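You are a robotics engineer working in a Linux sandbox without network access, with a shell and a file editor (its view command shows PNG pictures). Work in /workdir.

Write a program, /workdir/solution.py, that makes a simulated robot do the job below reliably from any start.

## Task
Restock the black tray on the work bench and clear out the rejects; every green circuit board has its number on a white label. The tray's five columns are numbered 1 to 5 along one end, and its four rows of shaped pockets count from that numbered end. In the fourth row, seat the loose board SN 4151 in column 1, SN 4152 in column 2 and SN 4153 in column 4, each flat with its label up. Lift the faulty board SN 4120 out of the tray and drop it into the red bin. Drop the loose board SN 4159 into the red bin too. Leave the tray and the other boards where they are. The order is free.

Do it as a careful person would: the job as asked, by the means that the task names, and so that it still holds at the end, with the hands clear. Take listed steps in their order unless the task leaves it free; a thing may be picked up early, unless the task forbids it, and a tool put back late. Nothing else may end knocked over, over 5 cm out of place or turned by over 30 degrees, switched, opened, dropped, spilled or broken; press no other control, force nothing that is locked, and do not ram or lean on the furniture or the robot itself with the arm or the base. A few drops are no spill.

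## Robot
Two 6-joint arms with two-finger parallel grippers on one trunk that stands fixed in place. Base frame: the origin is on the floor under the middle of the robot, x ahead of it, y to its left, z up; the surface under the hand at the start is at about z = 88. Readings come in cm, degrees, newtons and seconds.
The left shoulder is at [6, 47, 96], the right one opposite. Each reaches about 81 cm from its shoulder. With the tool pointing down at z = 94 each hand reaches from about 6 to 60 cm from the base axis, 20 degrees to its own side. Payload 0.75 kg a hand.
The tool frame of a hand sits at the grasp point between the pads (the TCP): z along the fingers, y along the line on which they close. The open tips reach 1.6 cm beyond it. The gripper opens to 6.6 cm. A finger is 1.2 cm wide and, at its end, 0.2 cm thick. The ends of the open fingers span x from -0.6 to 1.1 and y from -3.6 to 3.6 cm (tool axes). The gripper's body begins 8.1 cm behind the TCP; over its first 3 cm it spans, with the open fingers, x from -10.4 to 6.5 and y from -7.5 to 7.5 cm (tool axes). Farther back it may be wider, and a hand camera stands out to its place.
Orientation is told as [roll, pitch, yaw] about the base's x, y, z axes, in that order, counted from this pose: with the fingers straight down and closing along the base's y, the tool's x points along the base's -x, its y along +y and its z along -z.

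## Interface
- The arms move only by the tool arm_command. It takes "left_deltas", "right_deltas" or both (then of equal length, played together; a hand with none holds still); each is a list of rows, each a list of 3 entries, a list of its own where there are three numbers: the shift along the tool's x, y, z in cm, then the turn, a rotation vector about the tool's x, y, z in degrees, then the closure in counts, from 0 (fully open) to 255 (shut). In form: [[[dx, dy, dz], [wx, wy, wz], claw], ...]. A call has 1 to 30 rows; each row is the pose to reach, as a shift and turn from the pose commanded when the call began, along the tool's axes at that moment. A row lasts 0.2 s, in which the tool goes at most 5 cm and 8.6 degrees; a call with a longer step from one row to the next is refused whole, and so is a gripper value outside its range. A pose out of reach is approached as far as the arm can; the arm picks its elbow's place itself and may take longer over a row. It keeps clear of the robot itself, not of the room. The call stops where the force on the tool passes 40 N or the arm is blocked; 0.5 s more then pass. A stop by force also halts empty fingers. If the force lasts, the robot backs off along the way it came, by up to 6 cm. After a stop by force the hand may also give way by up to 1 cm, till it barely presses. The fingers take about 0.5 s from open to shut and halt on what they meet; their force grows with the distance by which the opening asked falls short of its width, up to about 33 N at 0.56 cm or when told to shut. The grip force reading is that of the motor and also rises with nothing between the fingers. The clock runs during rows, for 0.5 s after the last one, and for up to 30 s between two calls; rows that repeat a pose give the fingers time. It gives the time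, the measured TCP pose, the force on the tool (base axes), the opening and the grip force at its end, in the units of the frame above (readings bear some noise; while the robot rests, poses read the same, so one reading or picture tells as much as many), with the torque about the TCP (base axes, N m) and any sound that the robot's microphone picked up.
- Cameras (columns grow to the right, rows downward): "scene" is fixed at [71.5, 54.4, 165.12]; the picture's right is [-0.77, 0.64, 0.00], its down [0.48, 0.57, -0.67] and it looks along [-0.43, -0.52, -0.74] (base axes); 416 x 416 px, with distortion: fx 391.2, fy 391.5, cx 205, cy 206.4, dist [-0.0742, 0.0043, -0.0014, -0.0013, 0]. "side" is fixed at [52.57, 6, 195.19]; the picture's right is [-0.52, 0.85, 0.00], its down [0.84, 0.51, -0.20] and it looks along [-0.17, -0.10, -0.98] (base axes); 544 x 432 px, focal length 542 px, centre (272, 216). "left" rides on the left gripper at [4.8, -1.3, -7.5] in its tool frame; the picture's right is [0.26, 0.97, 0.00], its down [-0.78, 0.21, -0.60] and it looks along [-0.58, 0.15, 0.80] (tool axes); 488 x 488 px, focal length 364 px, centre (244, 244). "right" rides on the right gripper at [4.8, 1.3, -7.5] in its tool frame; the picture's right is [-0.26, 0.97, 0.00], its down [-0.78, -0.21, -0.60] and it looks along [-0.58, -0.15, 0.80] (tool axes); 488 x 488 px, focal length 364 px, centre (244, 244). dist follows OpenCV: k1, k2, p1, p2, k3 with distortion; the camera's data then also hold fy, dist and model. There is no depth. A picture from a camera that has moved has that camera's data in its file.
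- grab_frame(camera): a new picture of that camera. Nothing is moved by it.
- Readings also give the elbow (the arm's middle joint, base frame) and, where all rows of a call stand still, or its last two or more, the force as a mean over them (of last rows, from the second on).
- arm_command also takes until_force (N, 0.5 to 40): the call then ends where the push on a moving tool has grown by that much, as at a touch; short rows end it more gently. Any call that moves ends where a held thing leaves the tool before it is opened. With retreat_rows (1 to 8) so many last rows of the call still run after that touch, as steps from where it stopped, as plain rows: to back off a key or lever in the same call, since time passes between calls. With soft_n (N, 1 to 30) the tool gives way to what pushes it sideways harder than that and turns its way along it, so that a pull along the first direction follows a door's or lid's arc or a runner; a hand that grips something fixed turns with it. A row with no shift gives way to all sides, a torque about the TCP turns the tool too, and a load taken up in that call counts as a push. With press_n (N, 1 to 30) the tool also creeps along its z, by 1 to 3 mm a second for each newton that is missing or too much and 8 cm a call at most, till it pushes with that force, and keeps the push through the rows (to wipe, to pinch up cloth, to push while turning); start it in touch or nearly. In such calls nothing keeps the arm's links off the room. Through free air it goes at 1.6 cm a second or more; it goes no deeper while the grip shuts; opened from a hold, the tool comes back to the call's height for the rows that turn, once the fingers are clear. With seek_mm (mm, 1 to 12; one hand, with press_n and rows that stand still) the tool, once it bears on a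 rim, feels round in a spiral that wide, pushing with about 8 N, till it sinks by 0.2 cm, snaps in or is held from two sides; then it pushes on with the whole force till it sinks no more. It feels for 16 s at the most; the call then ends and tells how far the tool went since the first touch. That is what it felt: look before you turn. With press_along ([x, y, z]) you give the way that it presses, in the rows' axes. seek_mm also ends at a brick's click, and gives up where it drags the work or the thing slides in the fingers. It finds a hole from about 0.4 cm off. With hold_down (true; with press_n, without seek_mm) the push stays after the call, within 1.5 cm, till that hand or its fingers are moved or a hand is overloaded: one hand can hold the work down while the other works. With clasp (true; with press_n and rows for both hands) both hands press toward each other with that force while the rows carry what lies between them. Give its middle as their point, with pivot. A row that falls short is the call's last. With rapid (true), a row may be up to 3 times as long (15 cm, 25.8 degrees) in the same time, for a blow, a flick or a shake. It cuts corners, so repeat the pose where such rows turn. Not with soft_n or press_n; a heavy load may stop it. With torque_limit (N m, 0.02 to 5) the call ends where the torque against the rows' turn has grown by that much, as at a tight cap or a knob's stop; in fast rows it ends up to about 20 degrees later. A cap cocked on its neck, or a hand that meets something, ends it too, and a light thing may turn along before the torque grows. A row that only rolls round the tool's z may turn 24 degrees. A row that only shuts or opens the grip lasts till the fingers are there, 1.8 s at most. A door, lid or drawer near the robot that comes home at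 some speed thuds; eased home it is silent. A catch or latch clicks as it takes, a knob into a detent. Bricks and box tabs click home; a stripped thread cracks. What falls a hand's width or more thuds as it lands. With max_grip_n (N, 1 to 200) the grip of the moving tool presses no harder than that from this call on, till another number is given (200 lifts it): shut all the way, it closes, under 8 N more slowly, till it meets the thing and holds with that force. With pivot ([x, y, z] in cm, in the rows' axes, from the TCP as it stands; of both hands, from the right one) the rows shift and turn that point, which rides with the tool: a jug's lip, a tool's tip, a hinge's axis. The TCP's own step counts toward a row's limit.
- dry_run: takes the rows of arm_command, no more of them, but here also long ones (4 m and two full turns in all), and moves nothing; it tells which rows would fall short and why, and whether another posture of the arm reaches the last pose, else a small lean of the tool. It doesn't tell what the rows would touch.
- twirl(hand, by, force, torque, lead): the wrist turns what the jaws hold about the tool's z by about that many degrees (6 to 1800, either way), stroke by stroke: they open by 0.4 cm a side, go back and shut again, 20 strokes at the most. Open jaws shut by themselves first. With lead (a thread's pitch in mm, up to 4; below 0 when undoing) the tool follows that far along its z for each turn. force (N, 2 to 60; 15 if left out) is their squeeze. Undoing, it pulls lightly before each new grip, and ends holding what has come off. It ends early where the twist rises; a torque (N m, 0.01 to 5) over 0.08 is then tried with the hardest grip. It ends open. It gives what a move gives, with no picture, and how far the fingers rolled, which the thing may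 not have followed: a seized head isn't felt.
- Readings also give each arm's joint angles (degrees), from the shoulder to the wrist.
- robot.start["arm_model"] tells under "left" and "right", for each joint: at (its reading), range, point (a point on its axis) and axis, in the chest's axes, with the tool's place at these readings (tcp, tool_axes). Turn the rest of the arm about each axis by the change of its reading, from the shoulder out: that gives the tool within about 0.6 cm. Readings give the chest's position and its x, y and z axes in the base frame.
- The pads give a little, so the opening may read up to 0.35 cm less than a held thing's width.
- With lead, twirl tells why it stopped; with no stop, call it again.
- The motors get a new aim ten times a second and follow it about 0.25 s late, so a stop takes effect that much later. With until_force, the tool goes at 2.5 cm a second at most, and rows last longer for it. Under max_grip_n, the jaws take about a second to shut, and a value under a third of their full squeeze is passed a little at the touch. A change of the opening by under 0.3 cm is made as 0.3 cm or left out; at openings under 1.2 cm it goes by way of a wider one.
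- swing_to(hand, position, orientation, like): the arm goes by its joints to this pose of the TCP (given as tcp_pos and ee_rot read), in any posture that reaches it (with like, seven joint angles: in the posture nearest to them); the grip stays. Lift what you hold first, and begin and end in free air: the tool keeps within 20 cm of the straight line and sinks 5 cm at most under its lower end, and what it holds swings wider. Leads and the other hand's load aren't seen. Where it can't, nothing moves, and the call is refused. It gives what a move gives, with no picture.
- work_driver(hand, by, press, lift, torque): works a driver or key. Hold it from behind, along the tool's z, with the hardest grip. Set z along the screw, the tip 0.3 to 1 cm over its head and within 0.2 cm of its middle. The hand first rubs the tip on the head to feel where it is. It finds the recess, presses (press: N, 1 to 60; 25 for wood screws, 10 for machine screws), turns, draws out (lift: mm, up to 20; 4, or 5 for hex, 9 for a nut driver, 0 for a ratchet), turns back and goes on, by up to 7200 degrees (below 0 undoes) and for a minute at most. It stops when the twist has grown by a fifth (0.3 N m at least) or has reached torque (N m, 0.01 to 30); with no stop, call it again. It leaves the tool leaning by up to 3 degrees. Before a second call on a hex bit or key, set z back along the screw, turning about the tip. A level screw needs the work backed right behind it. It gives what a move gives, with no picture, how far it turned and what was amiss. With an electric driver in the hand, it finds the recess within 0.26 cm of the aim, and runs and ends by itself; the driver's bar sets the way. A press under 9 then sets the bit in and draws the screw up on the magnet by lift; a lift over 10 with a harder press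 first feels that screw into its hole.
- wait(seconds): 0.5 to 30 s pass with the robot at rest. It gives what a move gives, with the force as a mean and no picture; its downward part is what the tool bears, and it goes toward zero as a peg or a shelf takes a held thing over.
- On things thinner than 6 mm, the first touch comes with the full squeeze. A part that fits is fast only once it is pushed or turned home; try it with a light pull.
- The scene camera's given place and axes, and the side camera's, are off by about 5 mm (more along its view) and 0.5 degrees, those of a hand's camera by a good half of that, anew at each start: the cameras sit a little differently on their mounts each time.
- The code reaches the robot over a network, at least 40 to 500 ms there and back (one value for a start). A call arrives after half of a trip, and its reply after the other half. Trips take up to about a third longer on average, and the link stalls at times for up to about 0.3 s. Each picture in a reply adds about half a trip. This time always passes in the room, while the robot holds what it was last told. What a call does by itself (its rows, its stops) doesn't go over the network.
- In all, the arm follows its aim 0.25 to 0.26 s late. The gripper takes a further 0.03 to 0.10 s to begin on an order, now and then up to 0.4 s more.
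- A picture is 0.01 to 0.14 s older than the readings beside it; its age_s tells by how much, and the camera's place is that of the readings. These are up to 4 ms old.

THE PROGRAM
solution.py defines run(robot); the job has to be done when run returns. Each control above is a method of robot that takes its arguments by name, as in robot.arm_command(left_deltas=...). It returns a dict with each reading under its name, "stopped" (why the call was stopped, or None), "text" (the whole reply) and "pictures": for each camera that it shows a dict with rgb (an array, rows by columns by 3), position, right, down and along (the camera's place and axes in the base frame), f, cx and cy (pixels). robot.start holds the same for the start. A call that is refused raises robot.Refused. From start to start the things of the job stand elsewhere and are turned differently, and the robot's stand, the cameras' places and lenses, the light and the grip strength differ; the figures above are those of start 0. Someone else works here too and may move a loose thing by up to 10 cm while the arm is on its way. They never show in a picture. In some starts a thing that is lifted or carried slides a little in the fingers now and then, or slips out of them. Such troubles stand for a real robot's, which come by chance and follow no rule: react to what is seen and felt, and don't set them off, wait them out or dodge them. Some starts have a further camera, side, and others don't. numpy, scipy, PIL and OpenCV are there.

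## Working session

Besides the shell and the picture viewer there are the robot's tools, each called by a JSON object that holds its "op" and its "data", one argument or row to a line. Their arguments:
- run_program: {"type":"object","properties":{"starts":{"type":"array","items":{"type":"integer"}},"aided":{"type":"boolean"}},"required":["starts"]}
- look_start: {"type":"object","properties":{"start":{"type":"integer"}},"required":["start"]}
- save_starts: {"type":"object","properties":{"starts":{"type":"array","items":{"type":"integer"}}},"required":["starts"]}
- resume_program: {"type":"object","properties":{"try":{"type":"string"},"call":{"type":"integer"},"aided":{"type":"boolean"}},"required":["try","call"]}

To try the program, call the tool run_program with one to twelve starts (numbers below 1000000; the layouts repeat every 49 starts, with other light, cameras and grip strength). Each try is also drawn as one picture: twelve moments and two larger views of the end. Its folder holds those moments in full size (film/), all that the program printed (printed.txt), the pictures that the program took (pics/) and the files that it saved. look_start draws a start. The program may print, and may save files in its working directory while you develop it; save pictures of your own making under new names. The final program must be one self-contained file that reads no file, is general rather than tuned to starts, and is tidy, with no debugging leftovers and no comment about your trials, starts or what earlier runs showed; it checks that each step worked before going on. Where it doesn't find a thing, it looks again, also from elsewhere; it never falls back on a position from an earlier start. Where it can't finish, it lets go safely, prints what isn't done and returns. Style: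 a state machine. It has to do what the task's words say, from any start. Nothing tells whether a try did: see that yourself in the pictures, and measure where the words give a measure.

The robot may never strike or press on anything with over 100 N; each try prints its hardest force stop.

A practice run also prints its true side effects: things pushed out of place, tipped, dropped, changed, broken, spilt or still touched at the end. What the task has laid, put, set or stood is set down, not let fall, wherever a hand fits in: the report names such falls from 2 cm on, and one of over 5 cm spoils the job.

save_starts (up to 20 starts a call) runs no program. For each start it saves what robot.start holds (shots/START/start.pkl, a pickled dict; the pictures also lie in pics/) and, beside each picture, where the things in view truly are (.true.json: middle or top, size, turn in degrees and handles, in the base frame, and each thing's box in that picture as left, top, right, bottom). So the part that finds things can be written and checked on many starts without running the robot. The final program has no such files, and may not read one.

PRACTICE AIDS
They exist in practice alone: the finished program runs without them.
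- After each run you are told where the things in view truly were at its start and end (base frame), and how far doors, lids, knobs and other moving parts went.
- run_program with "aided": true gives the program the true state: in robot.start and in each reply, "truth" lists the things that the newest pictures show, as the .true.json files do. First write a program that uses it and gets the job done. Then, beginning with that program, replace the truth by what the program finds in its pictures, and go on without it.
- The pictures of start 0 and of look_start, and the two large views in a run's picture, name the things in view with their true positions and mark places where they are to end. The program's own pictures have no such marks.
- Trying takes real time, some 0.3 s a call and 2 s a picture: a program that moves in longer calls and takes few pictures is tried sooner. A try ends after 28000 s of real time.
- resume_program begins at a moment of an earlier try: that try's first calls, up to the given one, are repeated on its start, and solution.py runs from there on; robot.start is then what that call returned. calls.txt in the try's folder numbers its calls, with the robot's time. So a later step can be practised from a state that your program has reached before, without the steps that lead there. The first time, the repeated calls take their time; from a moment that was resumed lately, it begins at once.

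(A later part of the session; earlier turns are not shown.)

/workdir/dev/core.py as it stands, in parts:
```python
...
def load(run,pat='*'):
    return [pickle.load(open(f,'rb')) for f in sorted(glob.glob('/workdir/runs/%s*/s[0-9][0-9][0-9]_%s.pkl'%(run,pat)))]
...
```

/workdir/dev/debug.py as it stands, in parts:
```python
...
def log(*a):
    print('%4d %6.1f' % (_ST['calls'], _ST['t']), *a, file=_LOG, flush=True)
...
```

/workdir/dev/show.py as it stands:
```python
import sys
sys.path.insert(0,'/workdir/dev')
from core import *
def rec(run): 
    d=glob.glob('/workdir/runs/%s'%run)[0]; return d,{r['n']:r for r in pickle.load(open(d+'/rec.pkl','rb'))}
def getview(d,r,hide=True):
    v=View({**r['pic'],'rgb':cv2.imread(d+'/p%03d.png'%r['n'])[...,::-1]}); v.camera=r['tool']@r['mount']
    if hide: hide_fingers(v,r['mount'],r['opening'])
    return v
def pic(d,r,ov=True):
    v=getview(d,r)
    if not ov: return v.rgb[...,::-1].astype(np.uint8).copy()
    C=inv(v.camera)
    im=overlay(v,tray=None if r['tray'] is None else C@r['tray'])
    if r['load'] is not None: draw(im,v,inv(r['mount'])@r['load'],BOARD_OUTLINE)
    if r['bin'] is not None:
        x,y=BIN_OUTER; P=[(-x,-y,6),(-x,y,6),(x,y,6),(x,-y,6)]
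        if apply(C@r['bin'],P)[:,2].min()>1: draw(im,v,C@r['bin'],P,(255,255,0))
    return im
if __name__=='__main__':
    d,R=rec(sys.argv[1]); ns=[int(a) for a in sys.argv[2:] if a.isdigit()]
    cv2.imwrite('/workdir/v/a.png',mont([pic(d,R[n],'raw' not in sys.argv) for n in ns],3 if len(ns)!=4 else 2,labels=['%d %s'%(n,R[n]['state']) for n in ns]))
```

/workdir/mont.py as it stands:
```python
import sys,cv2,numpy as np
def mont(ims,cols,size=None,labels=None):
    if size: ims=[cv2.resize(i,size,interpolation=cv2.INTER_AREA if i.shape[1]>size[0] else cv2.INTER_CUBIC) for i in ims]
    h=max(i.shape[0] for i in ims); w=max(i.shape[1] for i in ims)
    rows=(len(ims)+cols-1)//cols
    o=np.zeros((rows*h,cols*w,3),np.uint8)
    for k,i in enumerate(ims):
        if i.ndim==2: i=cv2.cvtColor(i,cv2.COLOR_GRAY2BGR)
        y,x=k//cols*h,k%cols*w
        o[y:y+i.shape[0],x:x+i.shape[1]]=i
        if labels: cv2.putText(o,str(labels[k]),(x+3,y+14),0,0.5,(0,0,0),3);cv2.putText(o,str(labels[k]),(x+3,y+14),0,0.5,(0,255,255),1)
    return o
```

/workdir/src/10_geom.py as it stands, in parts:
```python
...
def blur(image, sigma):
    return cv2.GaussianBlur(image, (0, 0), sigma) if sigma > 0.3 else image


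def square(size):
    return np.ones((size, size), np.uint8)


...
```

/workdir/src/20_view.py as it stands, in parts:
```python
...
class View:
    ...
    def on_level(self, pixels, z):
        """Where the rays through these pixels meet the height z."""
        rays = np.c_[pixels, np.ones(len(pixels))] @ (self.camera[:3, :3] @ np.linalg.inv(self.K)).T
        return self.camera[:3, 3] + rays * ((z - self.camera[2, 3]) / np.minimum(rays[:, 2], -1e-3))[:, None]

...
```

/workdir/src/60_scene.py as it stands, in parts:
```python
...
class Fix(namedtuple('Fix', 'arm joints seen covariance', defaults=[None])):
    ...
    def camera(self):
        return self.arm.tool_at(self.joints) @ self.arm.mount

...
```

View /workdir/v/a.png

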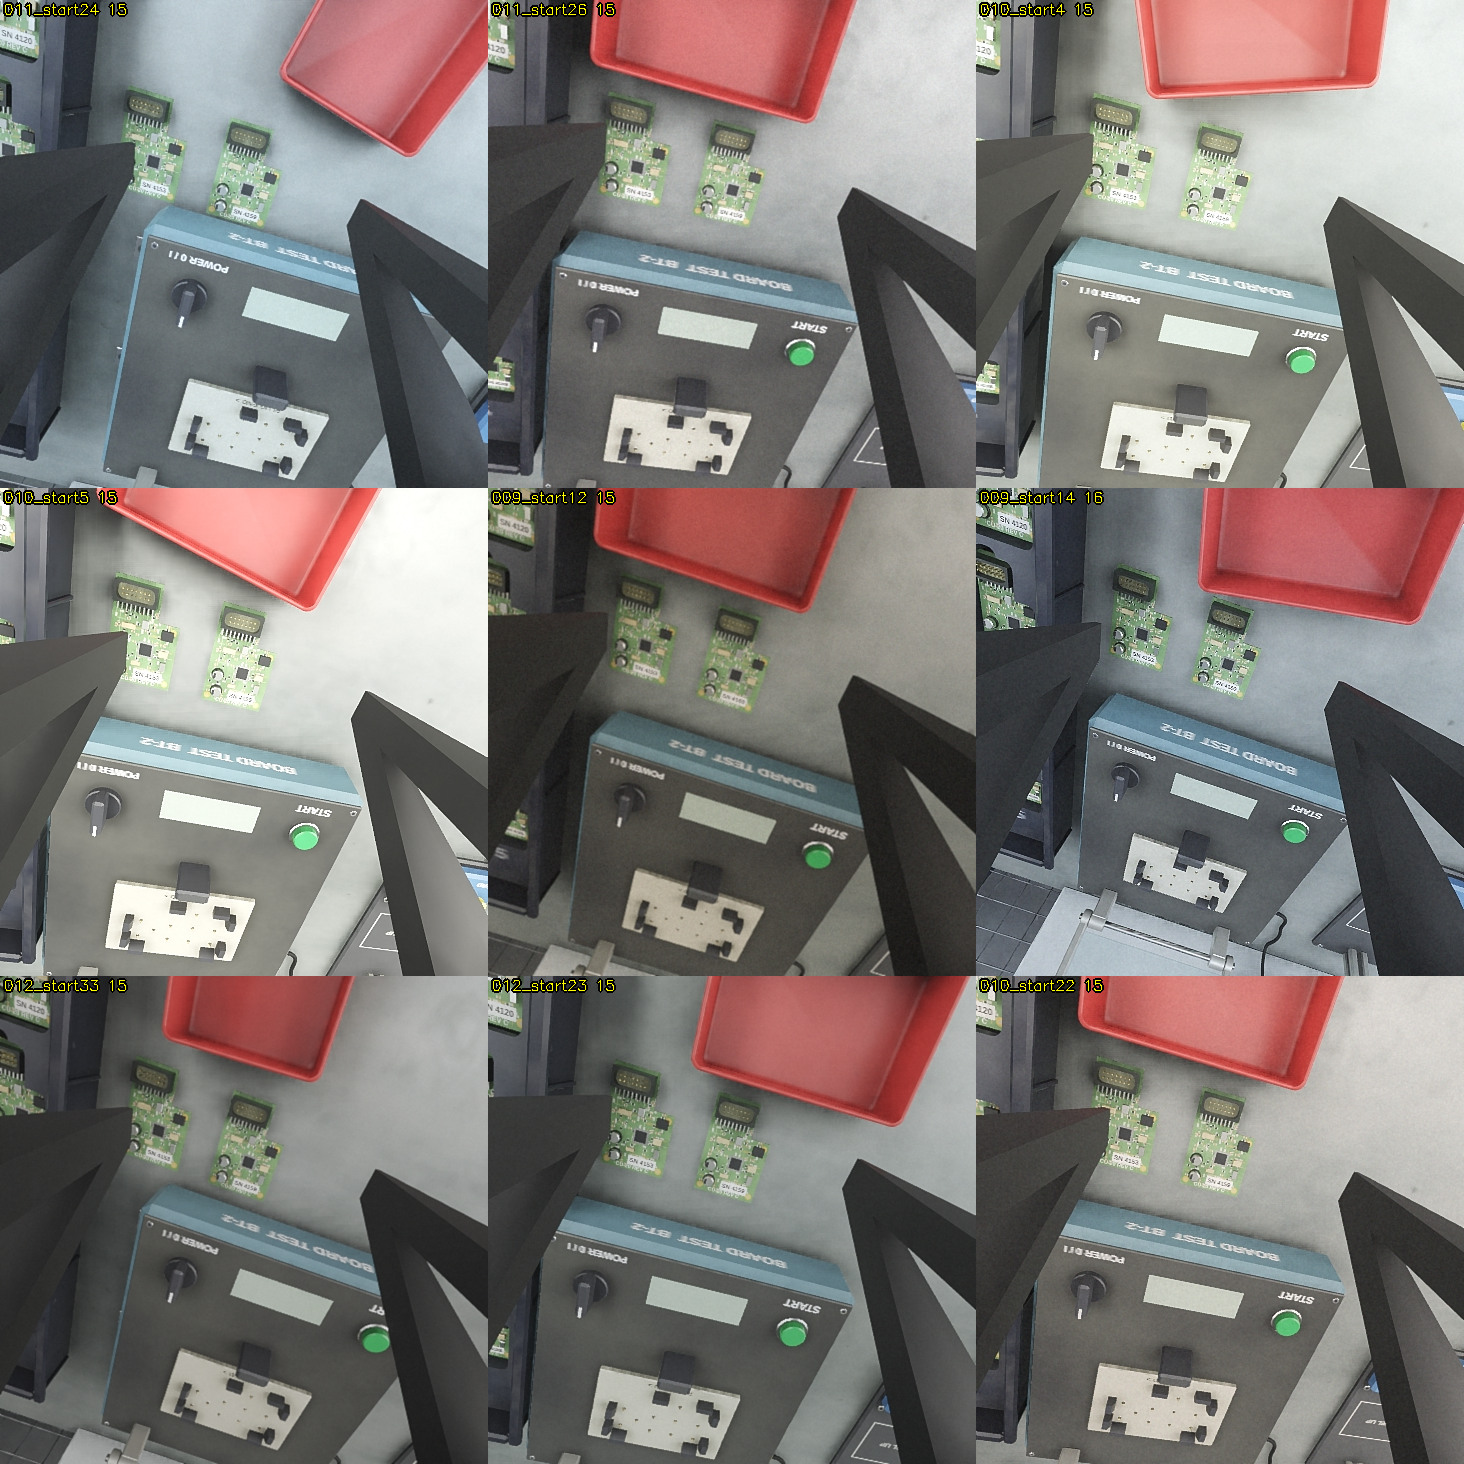

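```bash
cd /workdir && cat > src/47_tester.py <<'EOF'
# ---------------------------------------------------------------- the tester, which is only in the way

TESTER_WIDTH, TESTER_DEPTH, TESTER_HEIGHT = 24.5, 25.0, 7.6


def find_tester(view, bench):
    """The bounds in x, y and z that the tester stays within, from its teal front; None if that isn't in view."""
    r, g, b = cv2.split(blur(view.rgb, 1))
    teal = cv2.morphologyEx(view.clear * ((r < 0.8 * g) & (g < b) & (b < 1.3 * g) & (g > 45)), cv2.MORPH_OPEN, square(5))
    count, labels = cv2.connectedComponents(cv2.morphologyEx(teal, cv2.MORPH_CLOSE, square(15)))
    if count < 2:
        return None
    pixels = np.argwhere(labels == np.bincount(labels[labels > 0]).argmax())[:, ::-1]
    front = np.percentile(view.on_level(pixels, bench)[:, 0], 1)
    right, left = np.percentile(view.on_level(pixels, bench + TESTER_HEIGHT - 1)[:, 1], (1, 99))
    if front < view.camera[0, 3] + 5 or not 14 < left - right < TESTER_WIDTH + 4:
        return None
    return front, front + TESTER_DEPTH, min(right, left - TESTER_WIDTH), max(left, right + TESTER_WIDTH), 0, bench + TESTER_HEIGHT
EOF
cat dev/core.py | head -30
cat > dev/t42.py <<'EOF'
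from show import *
import json
def sw(s):
    for f in glob.glob('/workdir/shots/%d/pics/*.true.json'%s):
        t=json.load(open(f)); t=t if isinstance(t,list) else t.get('things',t)
        for x in t:
            if 'power' in x['name']: return [v for k,v in x.items() if k in('middle','top','position','centre','center','pos')] or x
for run in sorted(glob.glob('/workdir/runs/0[01][019]_*')):
    run=run.split('/')[-1]
    d,R=rec(run); s=int(run.split('start')[1])
    out=[]
    for r in R.values():
        if r['state'] in('calibrate','seek','search','locate_tray') and r['tray'] is not None and r['n']>8:
            t=find_tester(getview(d,r),r['bench'])
            if t: out.append('%d%s %.1f %.1f %.1f'%(r['n'],r['arm'][0],t[0],t[2],t[3]))
    print(run,str(sw(s))[:40],out)
EOF
python3 dev/t42.py
```

```text
import sys,os,glob,pickle,time,json
sys.path.insert(0,'/workdir')
import base64,math,cv2,numpy as np
from scipy.spatial.transform import Rotation
from collections import namedtuple
from mont import mont
np.set_printoptions(precision=2,suppress=True,linewidth=200)
BOARD_FACE=open('/workdir/dev/face.txt').read()
for f in sorted(glob.glob('/workdir/src/[1-4]*.py')): exec(compile(open(f).read(),f,'exec'))
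def load(run,pat='*'):
    return [pickle.load(open(f,'rb')) for f in sorted(glob.glob('/workdir/runs/%s*/s[0-9][0-9][0-9]_%s.pkl'%(run,pat)))]
def bgr(s): return cv2.cvtColor(s['pic']['rgb'],cv2.COLOR_RGB2BGR)
def draw(im,v,T,P,col=(0,0,255),closed=True,s=1):
    P=np.asarray(P,float)
    if P.shape[1]==2: P=np.c_[P,np.zeros(len(P))]
    q=(v.pixels(apply(T,P))+.5)*s-.5
    cv2.polylines(im,[np.round(np.clip(q,-1e4,1e4)*16).astype(np.int32)],closed,col,1,cv2.LINE_AA,4)
MOUNT={'left':pose(turn([-31.164,-23.989,72.442]),[4.82,-1.29,-7.45]),'right':pose(turn([-25.691,-33.379,100.8]),[4.82,1.29,-7.45])}
def hview(s,h=None):
    h=h or s['cam']; v=View(s['pic'] if 'pic' in s else s['pictures'][h]); hide_fingers(v,MOUNT[h],s[h+'_opening']); return v
def overlay(v,boards=(),tray=None):
    im=v.rgb[...,::-1].astype(np.uint8).copy()
    cv2.drawContours(im,cv2.findContours(v.clear,cv2.RETR_LIST,cv2.CHAIN_APPROX_SIMPLE)[0],-1,(255,128,0),1)
    for s in boards:
        draw(im,v,s.pose,BOARD_OUTLINE); cv2.putText(im,'%.2f'%s.match,tuple(int(a) for a in v.pixels(s.pose[:3,3])-(25,0)),0,.45,(255,0,255),2)
    if tray is not None:
        P=apply(tray,pocket_edges(POCKETS)[0])
        for p in v.pixels(P[P[:,2]>2]):
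            if 0<=p[0]<487 and 0<=p[1]<487: im[int(round(p[1])),int(round(p[0]))]=(0,255,255)
        for a,b in (TRAY_OUTER,TRAY_INNER):
009_start1 None ['14l 61.4 11.9 45.2', '21l 61.2 22.5 48.7']
009_start10 None []
009_start11 None ['10l 59.8 11.6 43.3', '17l 59.7 22.8 48.5']
009_start12 [[59.7, 21.0, 96.6]] []
009_start14 [[64.7, 26.0, 96.6]] ['9l 61.0 8.8 43.7', '16l 60.7 20.5 46.4']
009_start3 [[54.7, 26.0, 96.6]] []
009_start31 None ['16l 51.0 8.1 40.7']
009_start32 None []
009_start38 None []
009_start7 None ['15l 67.2 23.8 51.6', '103l 67.2 22.4 51.4', '106l 67.0 27.4 54.7', '108l 67.5 22.7 51.8', '110l 67.6 26.6 51.3', '116l 67.4 27.8 52.4', '118l 67.4 28.4 60.1', '126l 67.6 27.5 52.1', '134l 67.2 27.9 52.7']
010_start13 [[54.7, 26.0, 96.6]] ['15l 50.2 18.1 45.5']
010_start16 [[54.7, 21.0, 96.6]] []
010_start17 [[54.7, 26.0, 96.6]] []
010_start18 None []
010_start19 None []
010_start20 [[54.7, 21.0, 96.6]] ['13l 51.3 7.6 40.2', '20l 50.8 16.0 41.9', '98l 51.0 15.8 41.0', '102l 50.9 13.8 40.9', '103l 51.0 16.8 41.8', '109l 50.9 16.0 41.0', '114l 50.6 17.6 51.5', '115l 50.6 14.5 40.9']
010_start21 None []
010_start22 [[54.7, 31.0, 96.6]] []
010_start4 [[59.7, 31.0, 96.6]] []
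010_start5 [[54.7, 26.0, 96.6]] []
010_start8 [[54.7, 26.0, 96.6]] []
010_start9 None []
011_start24 [[54.7, 26.0, 96.6]] ['15l 50.4 14.0 46.3']
011_start25 None []
011_start26 [[54.7, 31.0, 96.6]] ['17l 50.6 24.7 59.6']
011_start27 None []
011_start28 None ['9l 52.3 12.5 43.0', '16l 51.8 18.8 46.2']
011_start29 None []
011_start30 None []
011_start33 None ['17l 51.5 9.9 40.8']
011_start34 None []
011_start35 None []
011_start37 [[54.7, 31.0, 96.6]] []
011_start39 None []
```

```bash
cd /workdir && cat > dev/t43.py <<'EOF'
from show import *
ims=[];labs=[]
for run in sorted(glob.glob('/workdir/runs/0[01][019]_*')):
    run=run.split('/')[-1]
    d,R=rec(run)
    c=[r for r in R.values() if r['state']=='calibrate' and r['arm']=='left' and r['tray'] is not None and r['tool'][1,3]>r['tray'][1,3]+22]
    r=c[0]; v=getview(d,r)
    rgb=blur(v.rgb,1); L=np.log(rgb+10); ch=L-L[...,1:2]
    m=np.median(ch.reshape(-1,3),axis=0); ch-=m
    cand=(ch[...,0]<-0.12)&(ch[...,2]>0)&(v.clear>0)
    cand=cv2.morphologyEx(cand.astype(np.uint8),cv2.MORPH_OPEN,square(5))
    n,lab=cv2.connectedComponents(cand)
    if n>1:
        k=np.bincount(lab[lab>0]).argmax(); P=ch[lab==k]
        print(run,m[[0,2]],(lab==k).sum(),np.percentile(P[:,0],(10,50,90)),np.percentile(P[:,2],(10,50,90)),np.median(rgb[lab==k],axis=0))
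    im=v.rgb[...,::-1].astype(np.uint8).copy(); im[cand>0]=(255,0,255)
    ims.append(cv2.resize(im,(244,244))); labs.append(run)
cv2.imwrite('/workdir/v/a.png',mont(ims,6,labels=labs))
EOF
python3 dev/t43.py
```

```text
009_start1 [-0.02 -0.02] 9203 [-0.23 -0.21 -0.15] [0.06 0.08 0.09] [ 93.15 120.95 130.22]
009_start10 [ 0.04 -0.08] 6535 [-0.2  -0.18 -0.14] [0.07 0.08 0.08] [125.75 148.25 147.93]
009_start11 [-0.02  0.05] 8715 [-0.22 -0.2  -0.14] [0.06 0.08 0.09] [104.66 134.83 155.32]
009_start12 [ 0.02 -0.06] 8985 [-0.23 -0.2  -0.16] [0.07 0.08 0.09] [ 83.66 104.45 106.55]
009_start14 [-0.06  0.04] 8628 [-0.23 -0.2  -0.14] [0.05 0.08 0.09] [ 99.12 132.81 151.36]
009_start3 [-0.01 -0.03] 5677 [-0.18 -0.16 -0.14] [0.05 0.06 0.07] [163.38 196.17 203.22]
009_start31 [-0.03  0.01] 7522 [-0.23 -0.2  -0.16] [0.06 0.08 0.09] [ 93.94 123.52 137.51]
009_start32 [-0.   -0.05] 4625 [-0.19 -0.17 -0.14] [0.05 0.06 0.07] [133.26 161.12 161.77]
009_start38 [ 0.03 -0.07] 8091 [-0.2  -0.19 -0.13] [0.07 0.07 0.08] [123.47 147.4  148.81]
009_start7 [-0.04 -0.  ] 5393 [-0.21 -0.2  -0.15] [0.06 0.08 0.09] [118.96 154.7  168.1 ]
010_start13 [-0.06  0.02] 8148 [-0.21 -0.19 -0.13] [0.05 0.07 0.08] [127.28 168.6  185.41]
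010_start16 [ 0.05 -0.07] 8309 [-0.2  -0.18 -0.14] [0.07 0.07 0.08] [132.63 155.07 156.47]
010_start17 [-0.   -0.03] 7452 [-0.2  -0.18 -0.13] [0.06 0.07 0.08] [128.   157.14 164.26]
010_start18 [ 0.05 -0.06] 4370 [-0.16 -0.14 -0.12] [0.04 0.05 0.06] [156.02 174.15 173.22]
010_start19 [-0.01 -0.04] 4568 [-0.18 -0.16 -0.14] [0.05 0.06 0.07] [129.   154.7  159.38]
010_start20 [-0.02  0.02] 8956 [-0.21 -0.19 -0.14] [0.05 0.07 0.09] [101.8  129.74 144.54]
010_start21 [ 0.   -0.03] 5996 [-0.21 -0.2  -0.13] [0.06 0.07 0.08] [114.58 142.33 148.83]
010_start22 [ 0.01 -0.03] 8188 [-0.21 -0.19 -0.13] [0.06 0.07 0.08] [116.58 142.3  148.98]
010_start4 [-0.01 -0.05] 6161 [-0.18 -0.16 -0.14] [0.06 0.07 0.07] [145.88 175.71 179.83]
010_start5 [-0.01 -0.03] 5766 [-0.19 -0.18 -0.13] [0.06 0.06 0.07] [150.72 182.7  188.64]
010_start8 [-0.01 -0.02] 8447 [-0.2  -0.18 -0.13] [0.06 0.07 0.08] [126.41 156.6  165.33]
010_start9 [ 0.01 -0.04] 6302 [-0.19 -0.17 -0.13] [0.06 0.06 0.07] [135.54 161.64 165.26]
011_start24 [-0.07  0.04] 5923 [-0.2  -0.17 -0.14] [0.05 0.06 0.07] [124.58 164.55 181.64]
011_start25 [-0.   -0.07] 8859 [-0.21 -0.18 -0.14] [0.07 0.08 0.09] [112.35 139.63 141.97]
011_start26 [-0. -0.] 9480 [-0.22 -0.19 -0.15] [0.06 0.08 0.09] [108.43 135.52 147.67]
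011_start27 [ 0.   -0.03] 9215 [-0.21 -0.19 -0.13] [0.06 0.07 0.08] [133.85 164.48 172.22]
011_start28 [-0.02  0.03] 9163 [-0.21 -0.18 -0.14] [0.05 0.07 0.09] [112.63 142.17 159.8 ]
011_start29 [ 0.07 -0.09] 8584 [-0.2  -0.17 -0.14] [0.06 0.07 0.08] [121.37 137.93 135.49]
011_start30 [0.01 0.  ] 8885 [-0.21 -0.19 -0.13] [0.05 0.07 0.09] [114.09 138.94 150.25]
011_start33 [-0.01 -0.02] 7234 [-0.21 -0.18 -0.15] [0.06 0.07 0.08] [101.49 126.98 135.14]
011_start34 [0.   0.04] 6745 [-0.21 -0.19 -0.14] [0.05 0.07 0.08] [117.27 145.91 163.13]
011_start35 [-0.04  0.02] 6583 [-0.21 -0.18 -0.14] [0.05 0.06 0.09] [107.72 138.04 151.48]
011_start37 [-0.03 -0.01] 7019 [-0.2  -0.16 -0.14] [0.04 0.06 0.07] [124.08 154.52 161.36]
011_start39 [ 0.   -0.02] 7001 [-0.2  -0.18 -0.13] [0.06 0.07 0.08] [133.98 163.87 173.4 ]
```

View /workdir/v/a.png

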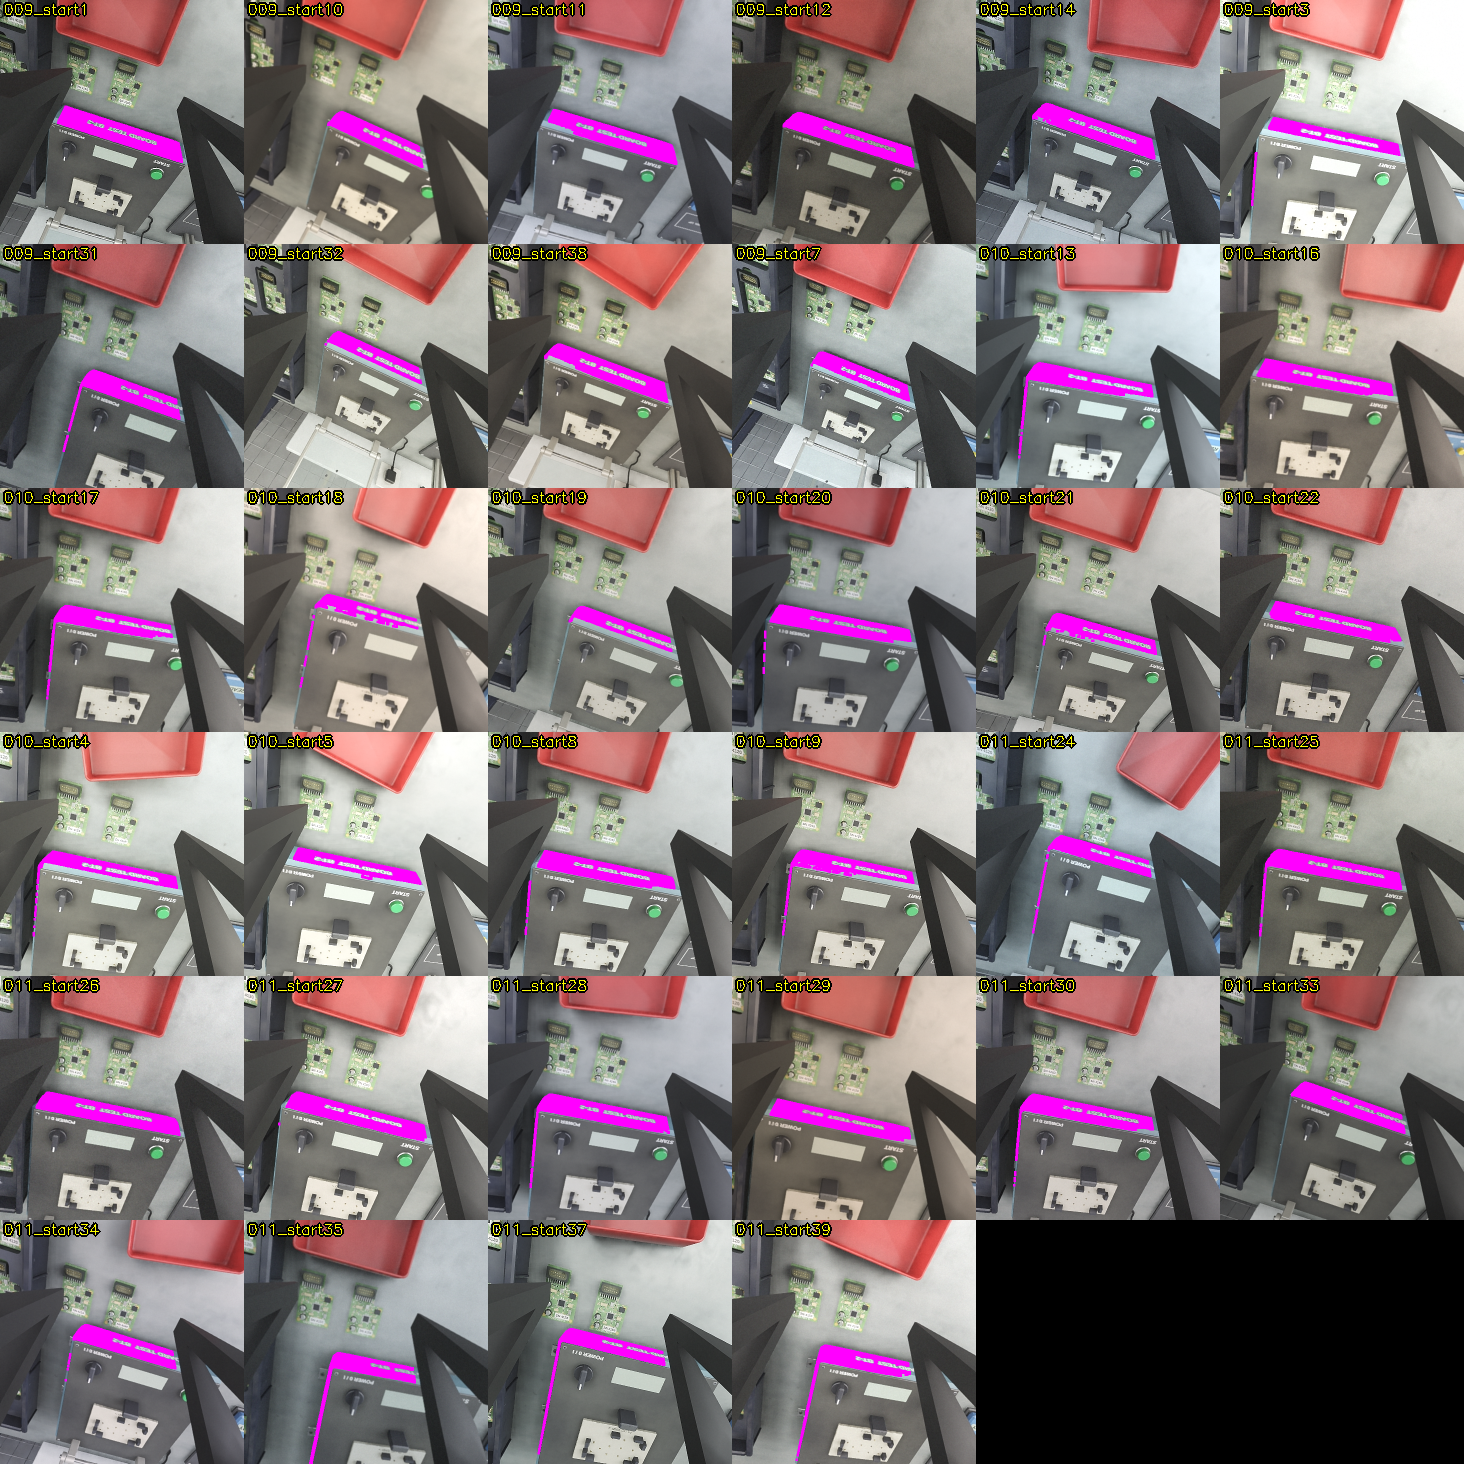

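```bash
cd /workdir && cat > src/47_tester.py <<'EOF'
# ---------------------------------------------------------------- the tester, which is only in the way

TESTER_WIDTH, TESTER_DEPTH, TESTER_HEIGHT = 25.0, 25.0, 7.5


def find_tester(view, bench):
    """The bounds in x, y and z that the tester stays within, from its teal front; None if that isn't in view."""
    r, g, b = cv2.split(np.log(blur(view.rgb, 1) + 10))
    teal = (r - g < np.median(r - g) - 0.1) & (np.abs(b - g - np.median(b - g) - 0.07) < 0.05)
    count, labels = cv2.connectedComponents(cv2.morphologyEx(view.clear * teal, cv2.MORPH_OPEN, square(5)))
    if count < 2:
        return None
    pixels = np.argwhere(labels == np.bincount(labels[labels > 0]).argmax())[:, ::-1]
    front = np.percentile(view.on_level(pixels, bench)[:, 0], 1)
    right, left = np.percentile(view.on_level(pixels, bench + TESTER_HEIGHT)[:, 1], (0.2, 99.8))
    if front < view.camera[0, 3] + 4 or not 14 < left - right < TESTER_WIDTH + 2:
        return None
    return front, front + TESTER_DEPTH, min(right, left - TESTER_WIDTH), max(left, right + TESTER_WIDTH), 0, bench + TESTER_HEIGHT
EOF
python3 dev/t42.py | cut -c1-200
```

```text
009_start1 None ['14l 61.1 12.0 44.7', '21l 60.9 22.9 48.8']
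009_start10 None ['17l 55.4 10.0 41.1', '18r 55.9 5.7 34.0']
009_start11 None ['10l 59.6 13.4 42.6', '17l 59.5 23.5 48.8']
009_start12 [[59.7, 21.0, 96.6]] ['15l 55.4 15.8 42.2']
009_start14 [[64.7, 26.0, 96.6]] ['9l 60.9 8.4 43.6', '16l 60.6 20.9 46.8']
009_start3 [[54.7, 26.0, 96.6]] ['15l 50.7 20.1 48.0']
009_start31 None ['16l 50.8 8.1 40.6']
009_start32 None ['15l 61.2 17.3 46.9']
009_start38 None ['15l 61.4 21.6 46.8']
009_start7 None ['15l 66.8 24.3 51.4', '103l 66.9 22.5 51.3', '106l 66.7 27.9 55.1', '108l 67.1 22.4 51.5', '110l 67.3 26.0 51.5', '116l 67.1 27.0 52.8', '118l 67.1 28.4 60.4', '126l 67.3 26.8 52.6', 
010_start13 [[54.7, 26.0, 96.6]] ['15l 50.0 17.7 46.1']
010_start16 [[54.7, 21.0, 96.6]] ['9l 51.2 7.1 40.7', '16l 51.0 15.5 42.6']
010_start17 [[54.7, 26.0, 96.6]] ['15l 49.8 16.7 46.3']
010_start18 None ['15l 50.0 13.2 46.3']
010_start19 None ['15l 56.1 15.4 46.5']
010_start20 [[54.7, 21.0, 96.6]] ['13l 51.0 9.0 39.9', '20l 50.5 15.9 42.1', '98l 50.7 15.3 41.1', '102l 50.6 13.6 41.0', '103l 50.8 16.2 41.8', '109l 50.6 15.4 41.1', '114l 50.3 18.0 51.5', '115l 50.
010_start21 None ['15l 61.6 26.4 55.4']
010_start22 [[54.7, 31.0, 96.6]] ['15l 50.5 27.5 54.4']
010_start4 [[59.7, 31.0, 96.6]] ['15l 56.1 24.3 50.9']
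010_start5 [[54.7, 26.0, 96.6]] ['15l 50.9 21.1 49.4']
010_start8 [[54.7, 26.0, 96.6]] ['15l 50.9 21.1 47.6']
010_start9 None ['15l 50.6 17.6 46.8']
011_start24 [[54.7, 26.0, 96.6]] ['15l 50.3 13.5 46.7']
011_start25 None ['9l 51.9 7.5 38.9', '16l 51.2 15.1 41.7', '18l 51.5 14.1 41.5', '78l 51.3 13.0 41.5']
011_start26 [[54.7, 31.0, 96.6]] ['15l 50.3 26.4 51.9', '17l 50.2 24.3 51.1']
011_start27 None ['15l 55.6 21.0 47.2']
011_start28 None ['9l 52.0 14.3 42.6', '16l 51.5 18.7 45.8']
011_start29 None ['15l 54.7 21.1 48.5']
011_start30 None ['9l 50.9 6.4 39.1', '16l 50.4 14.2 41.2']
011_start33 None ['15l 50.9 11.5 41.7', '17l 51.2 10.9 40.9']
011_start34 None ['15l 55.2 19.5 51.4', '65l 55.3 17.3 51.2']
011_start35 None []
011_start37 [[54.7, 31.0, 96.6]] ['15l 51.0 18.4 51.4']
011_start39 None ['15l 51.2 17.4 50.3']
```

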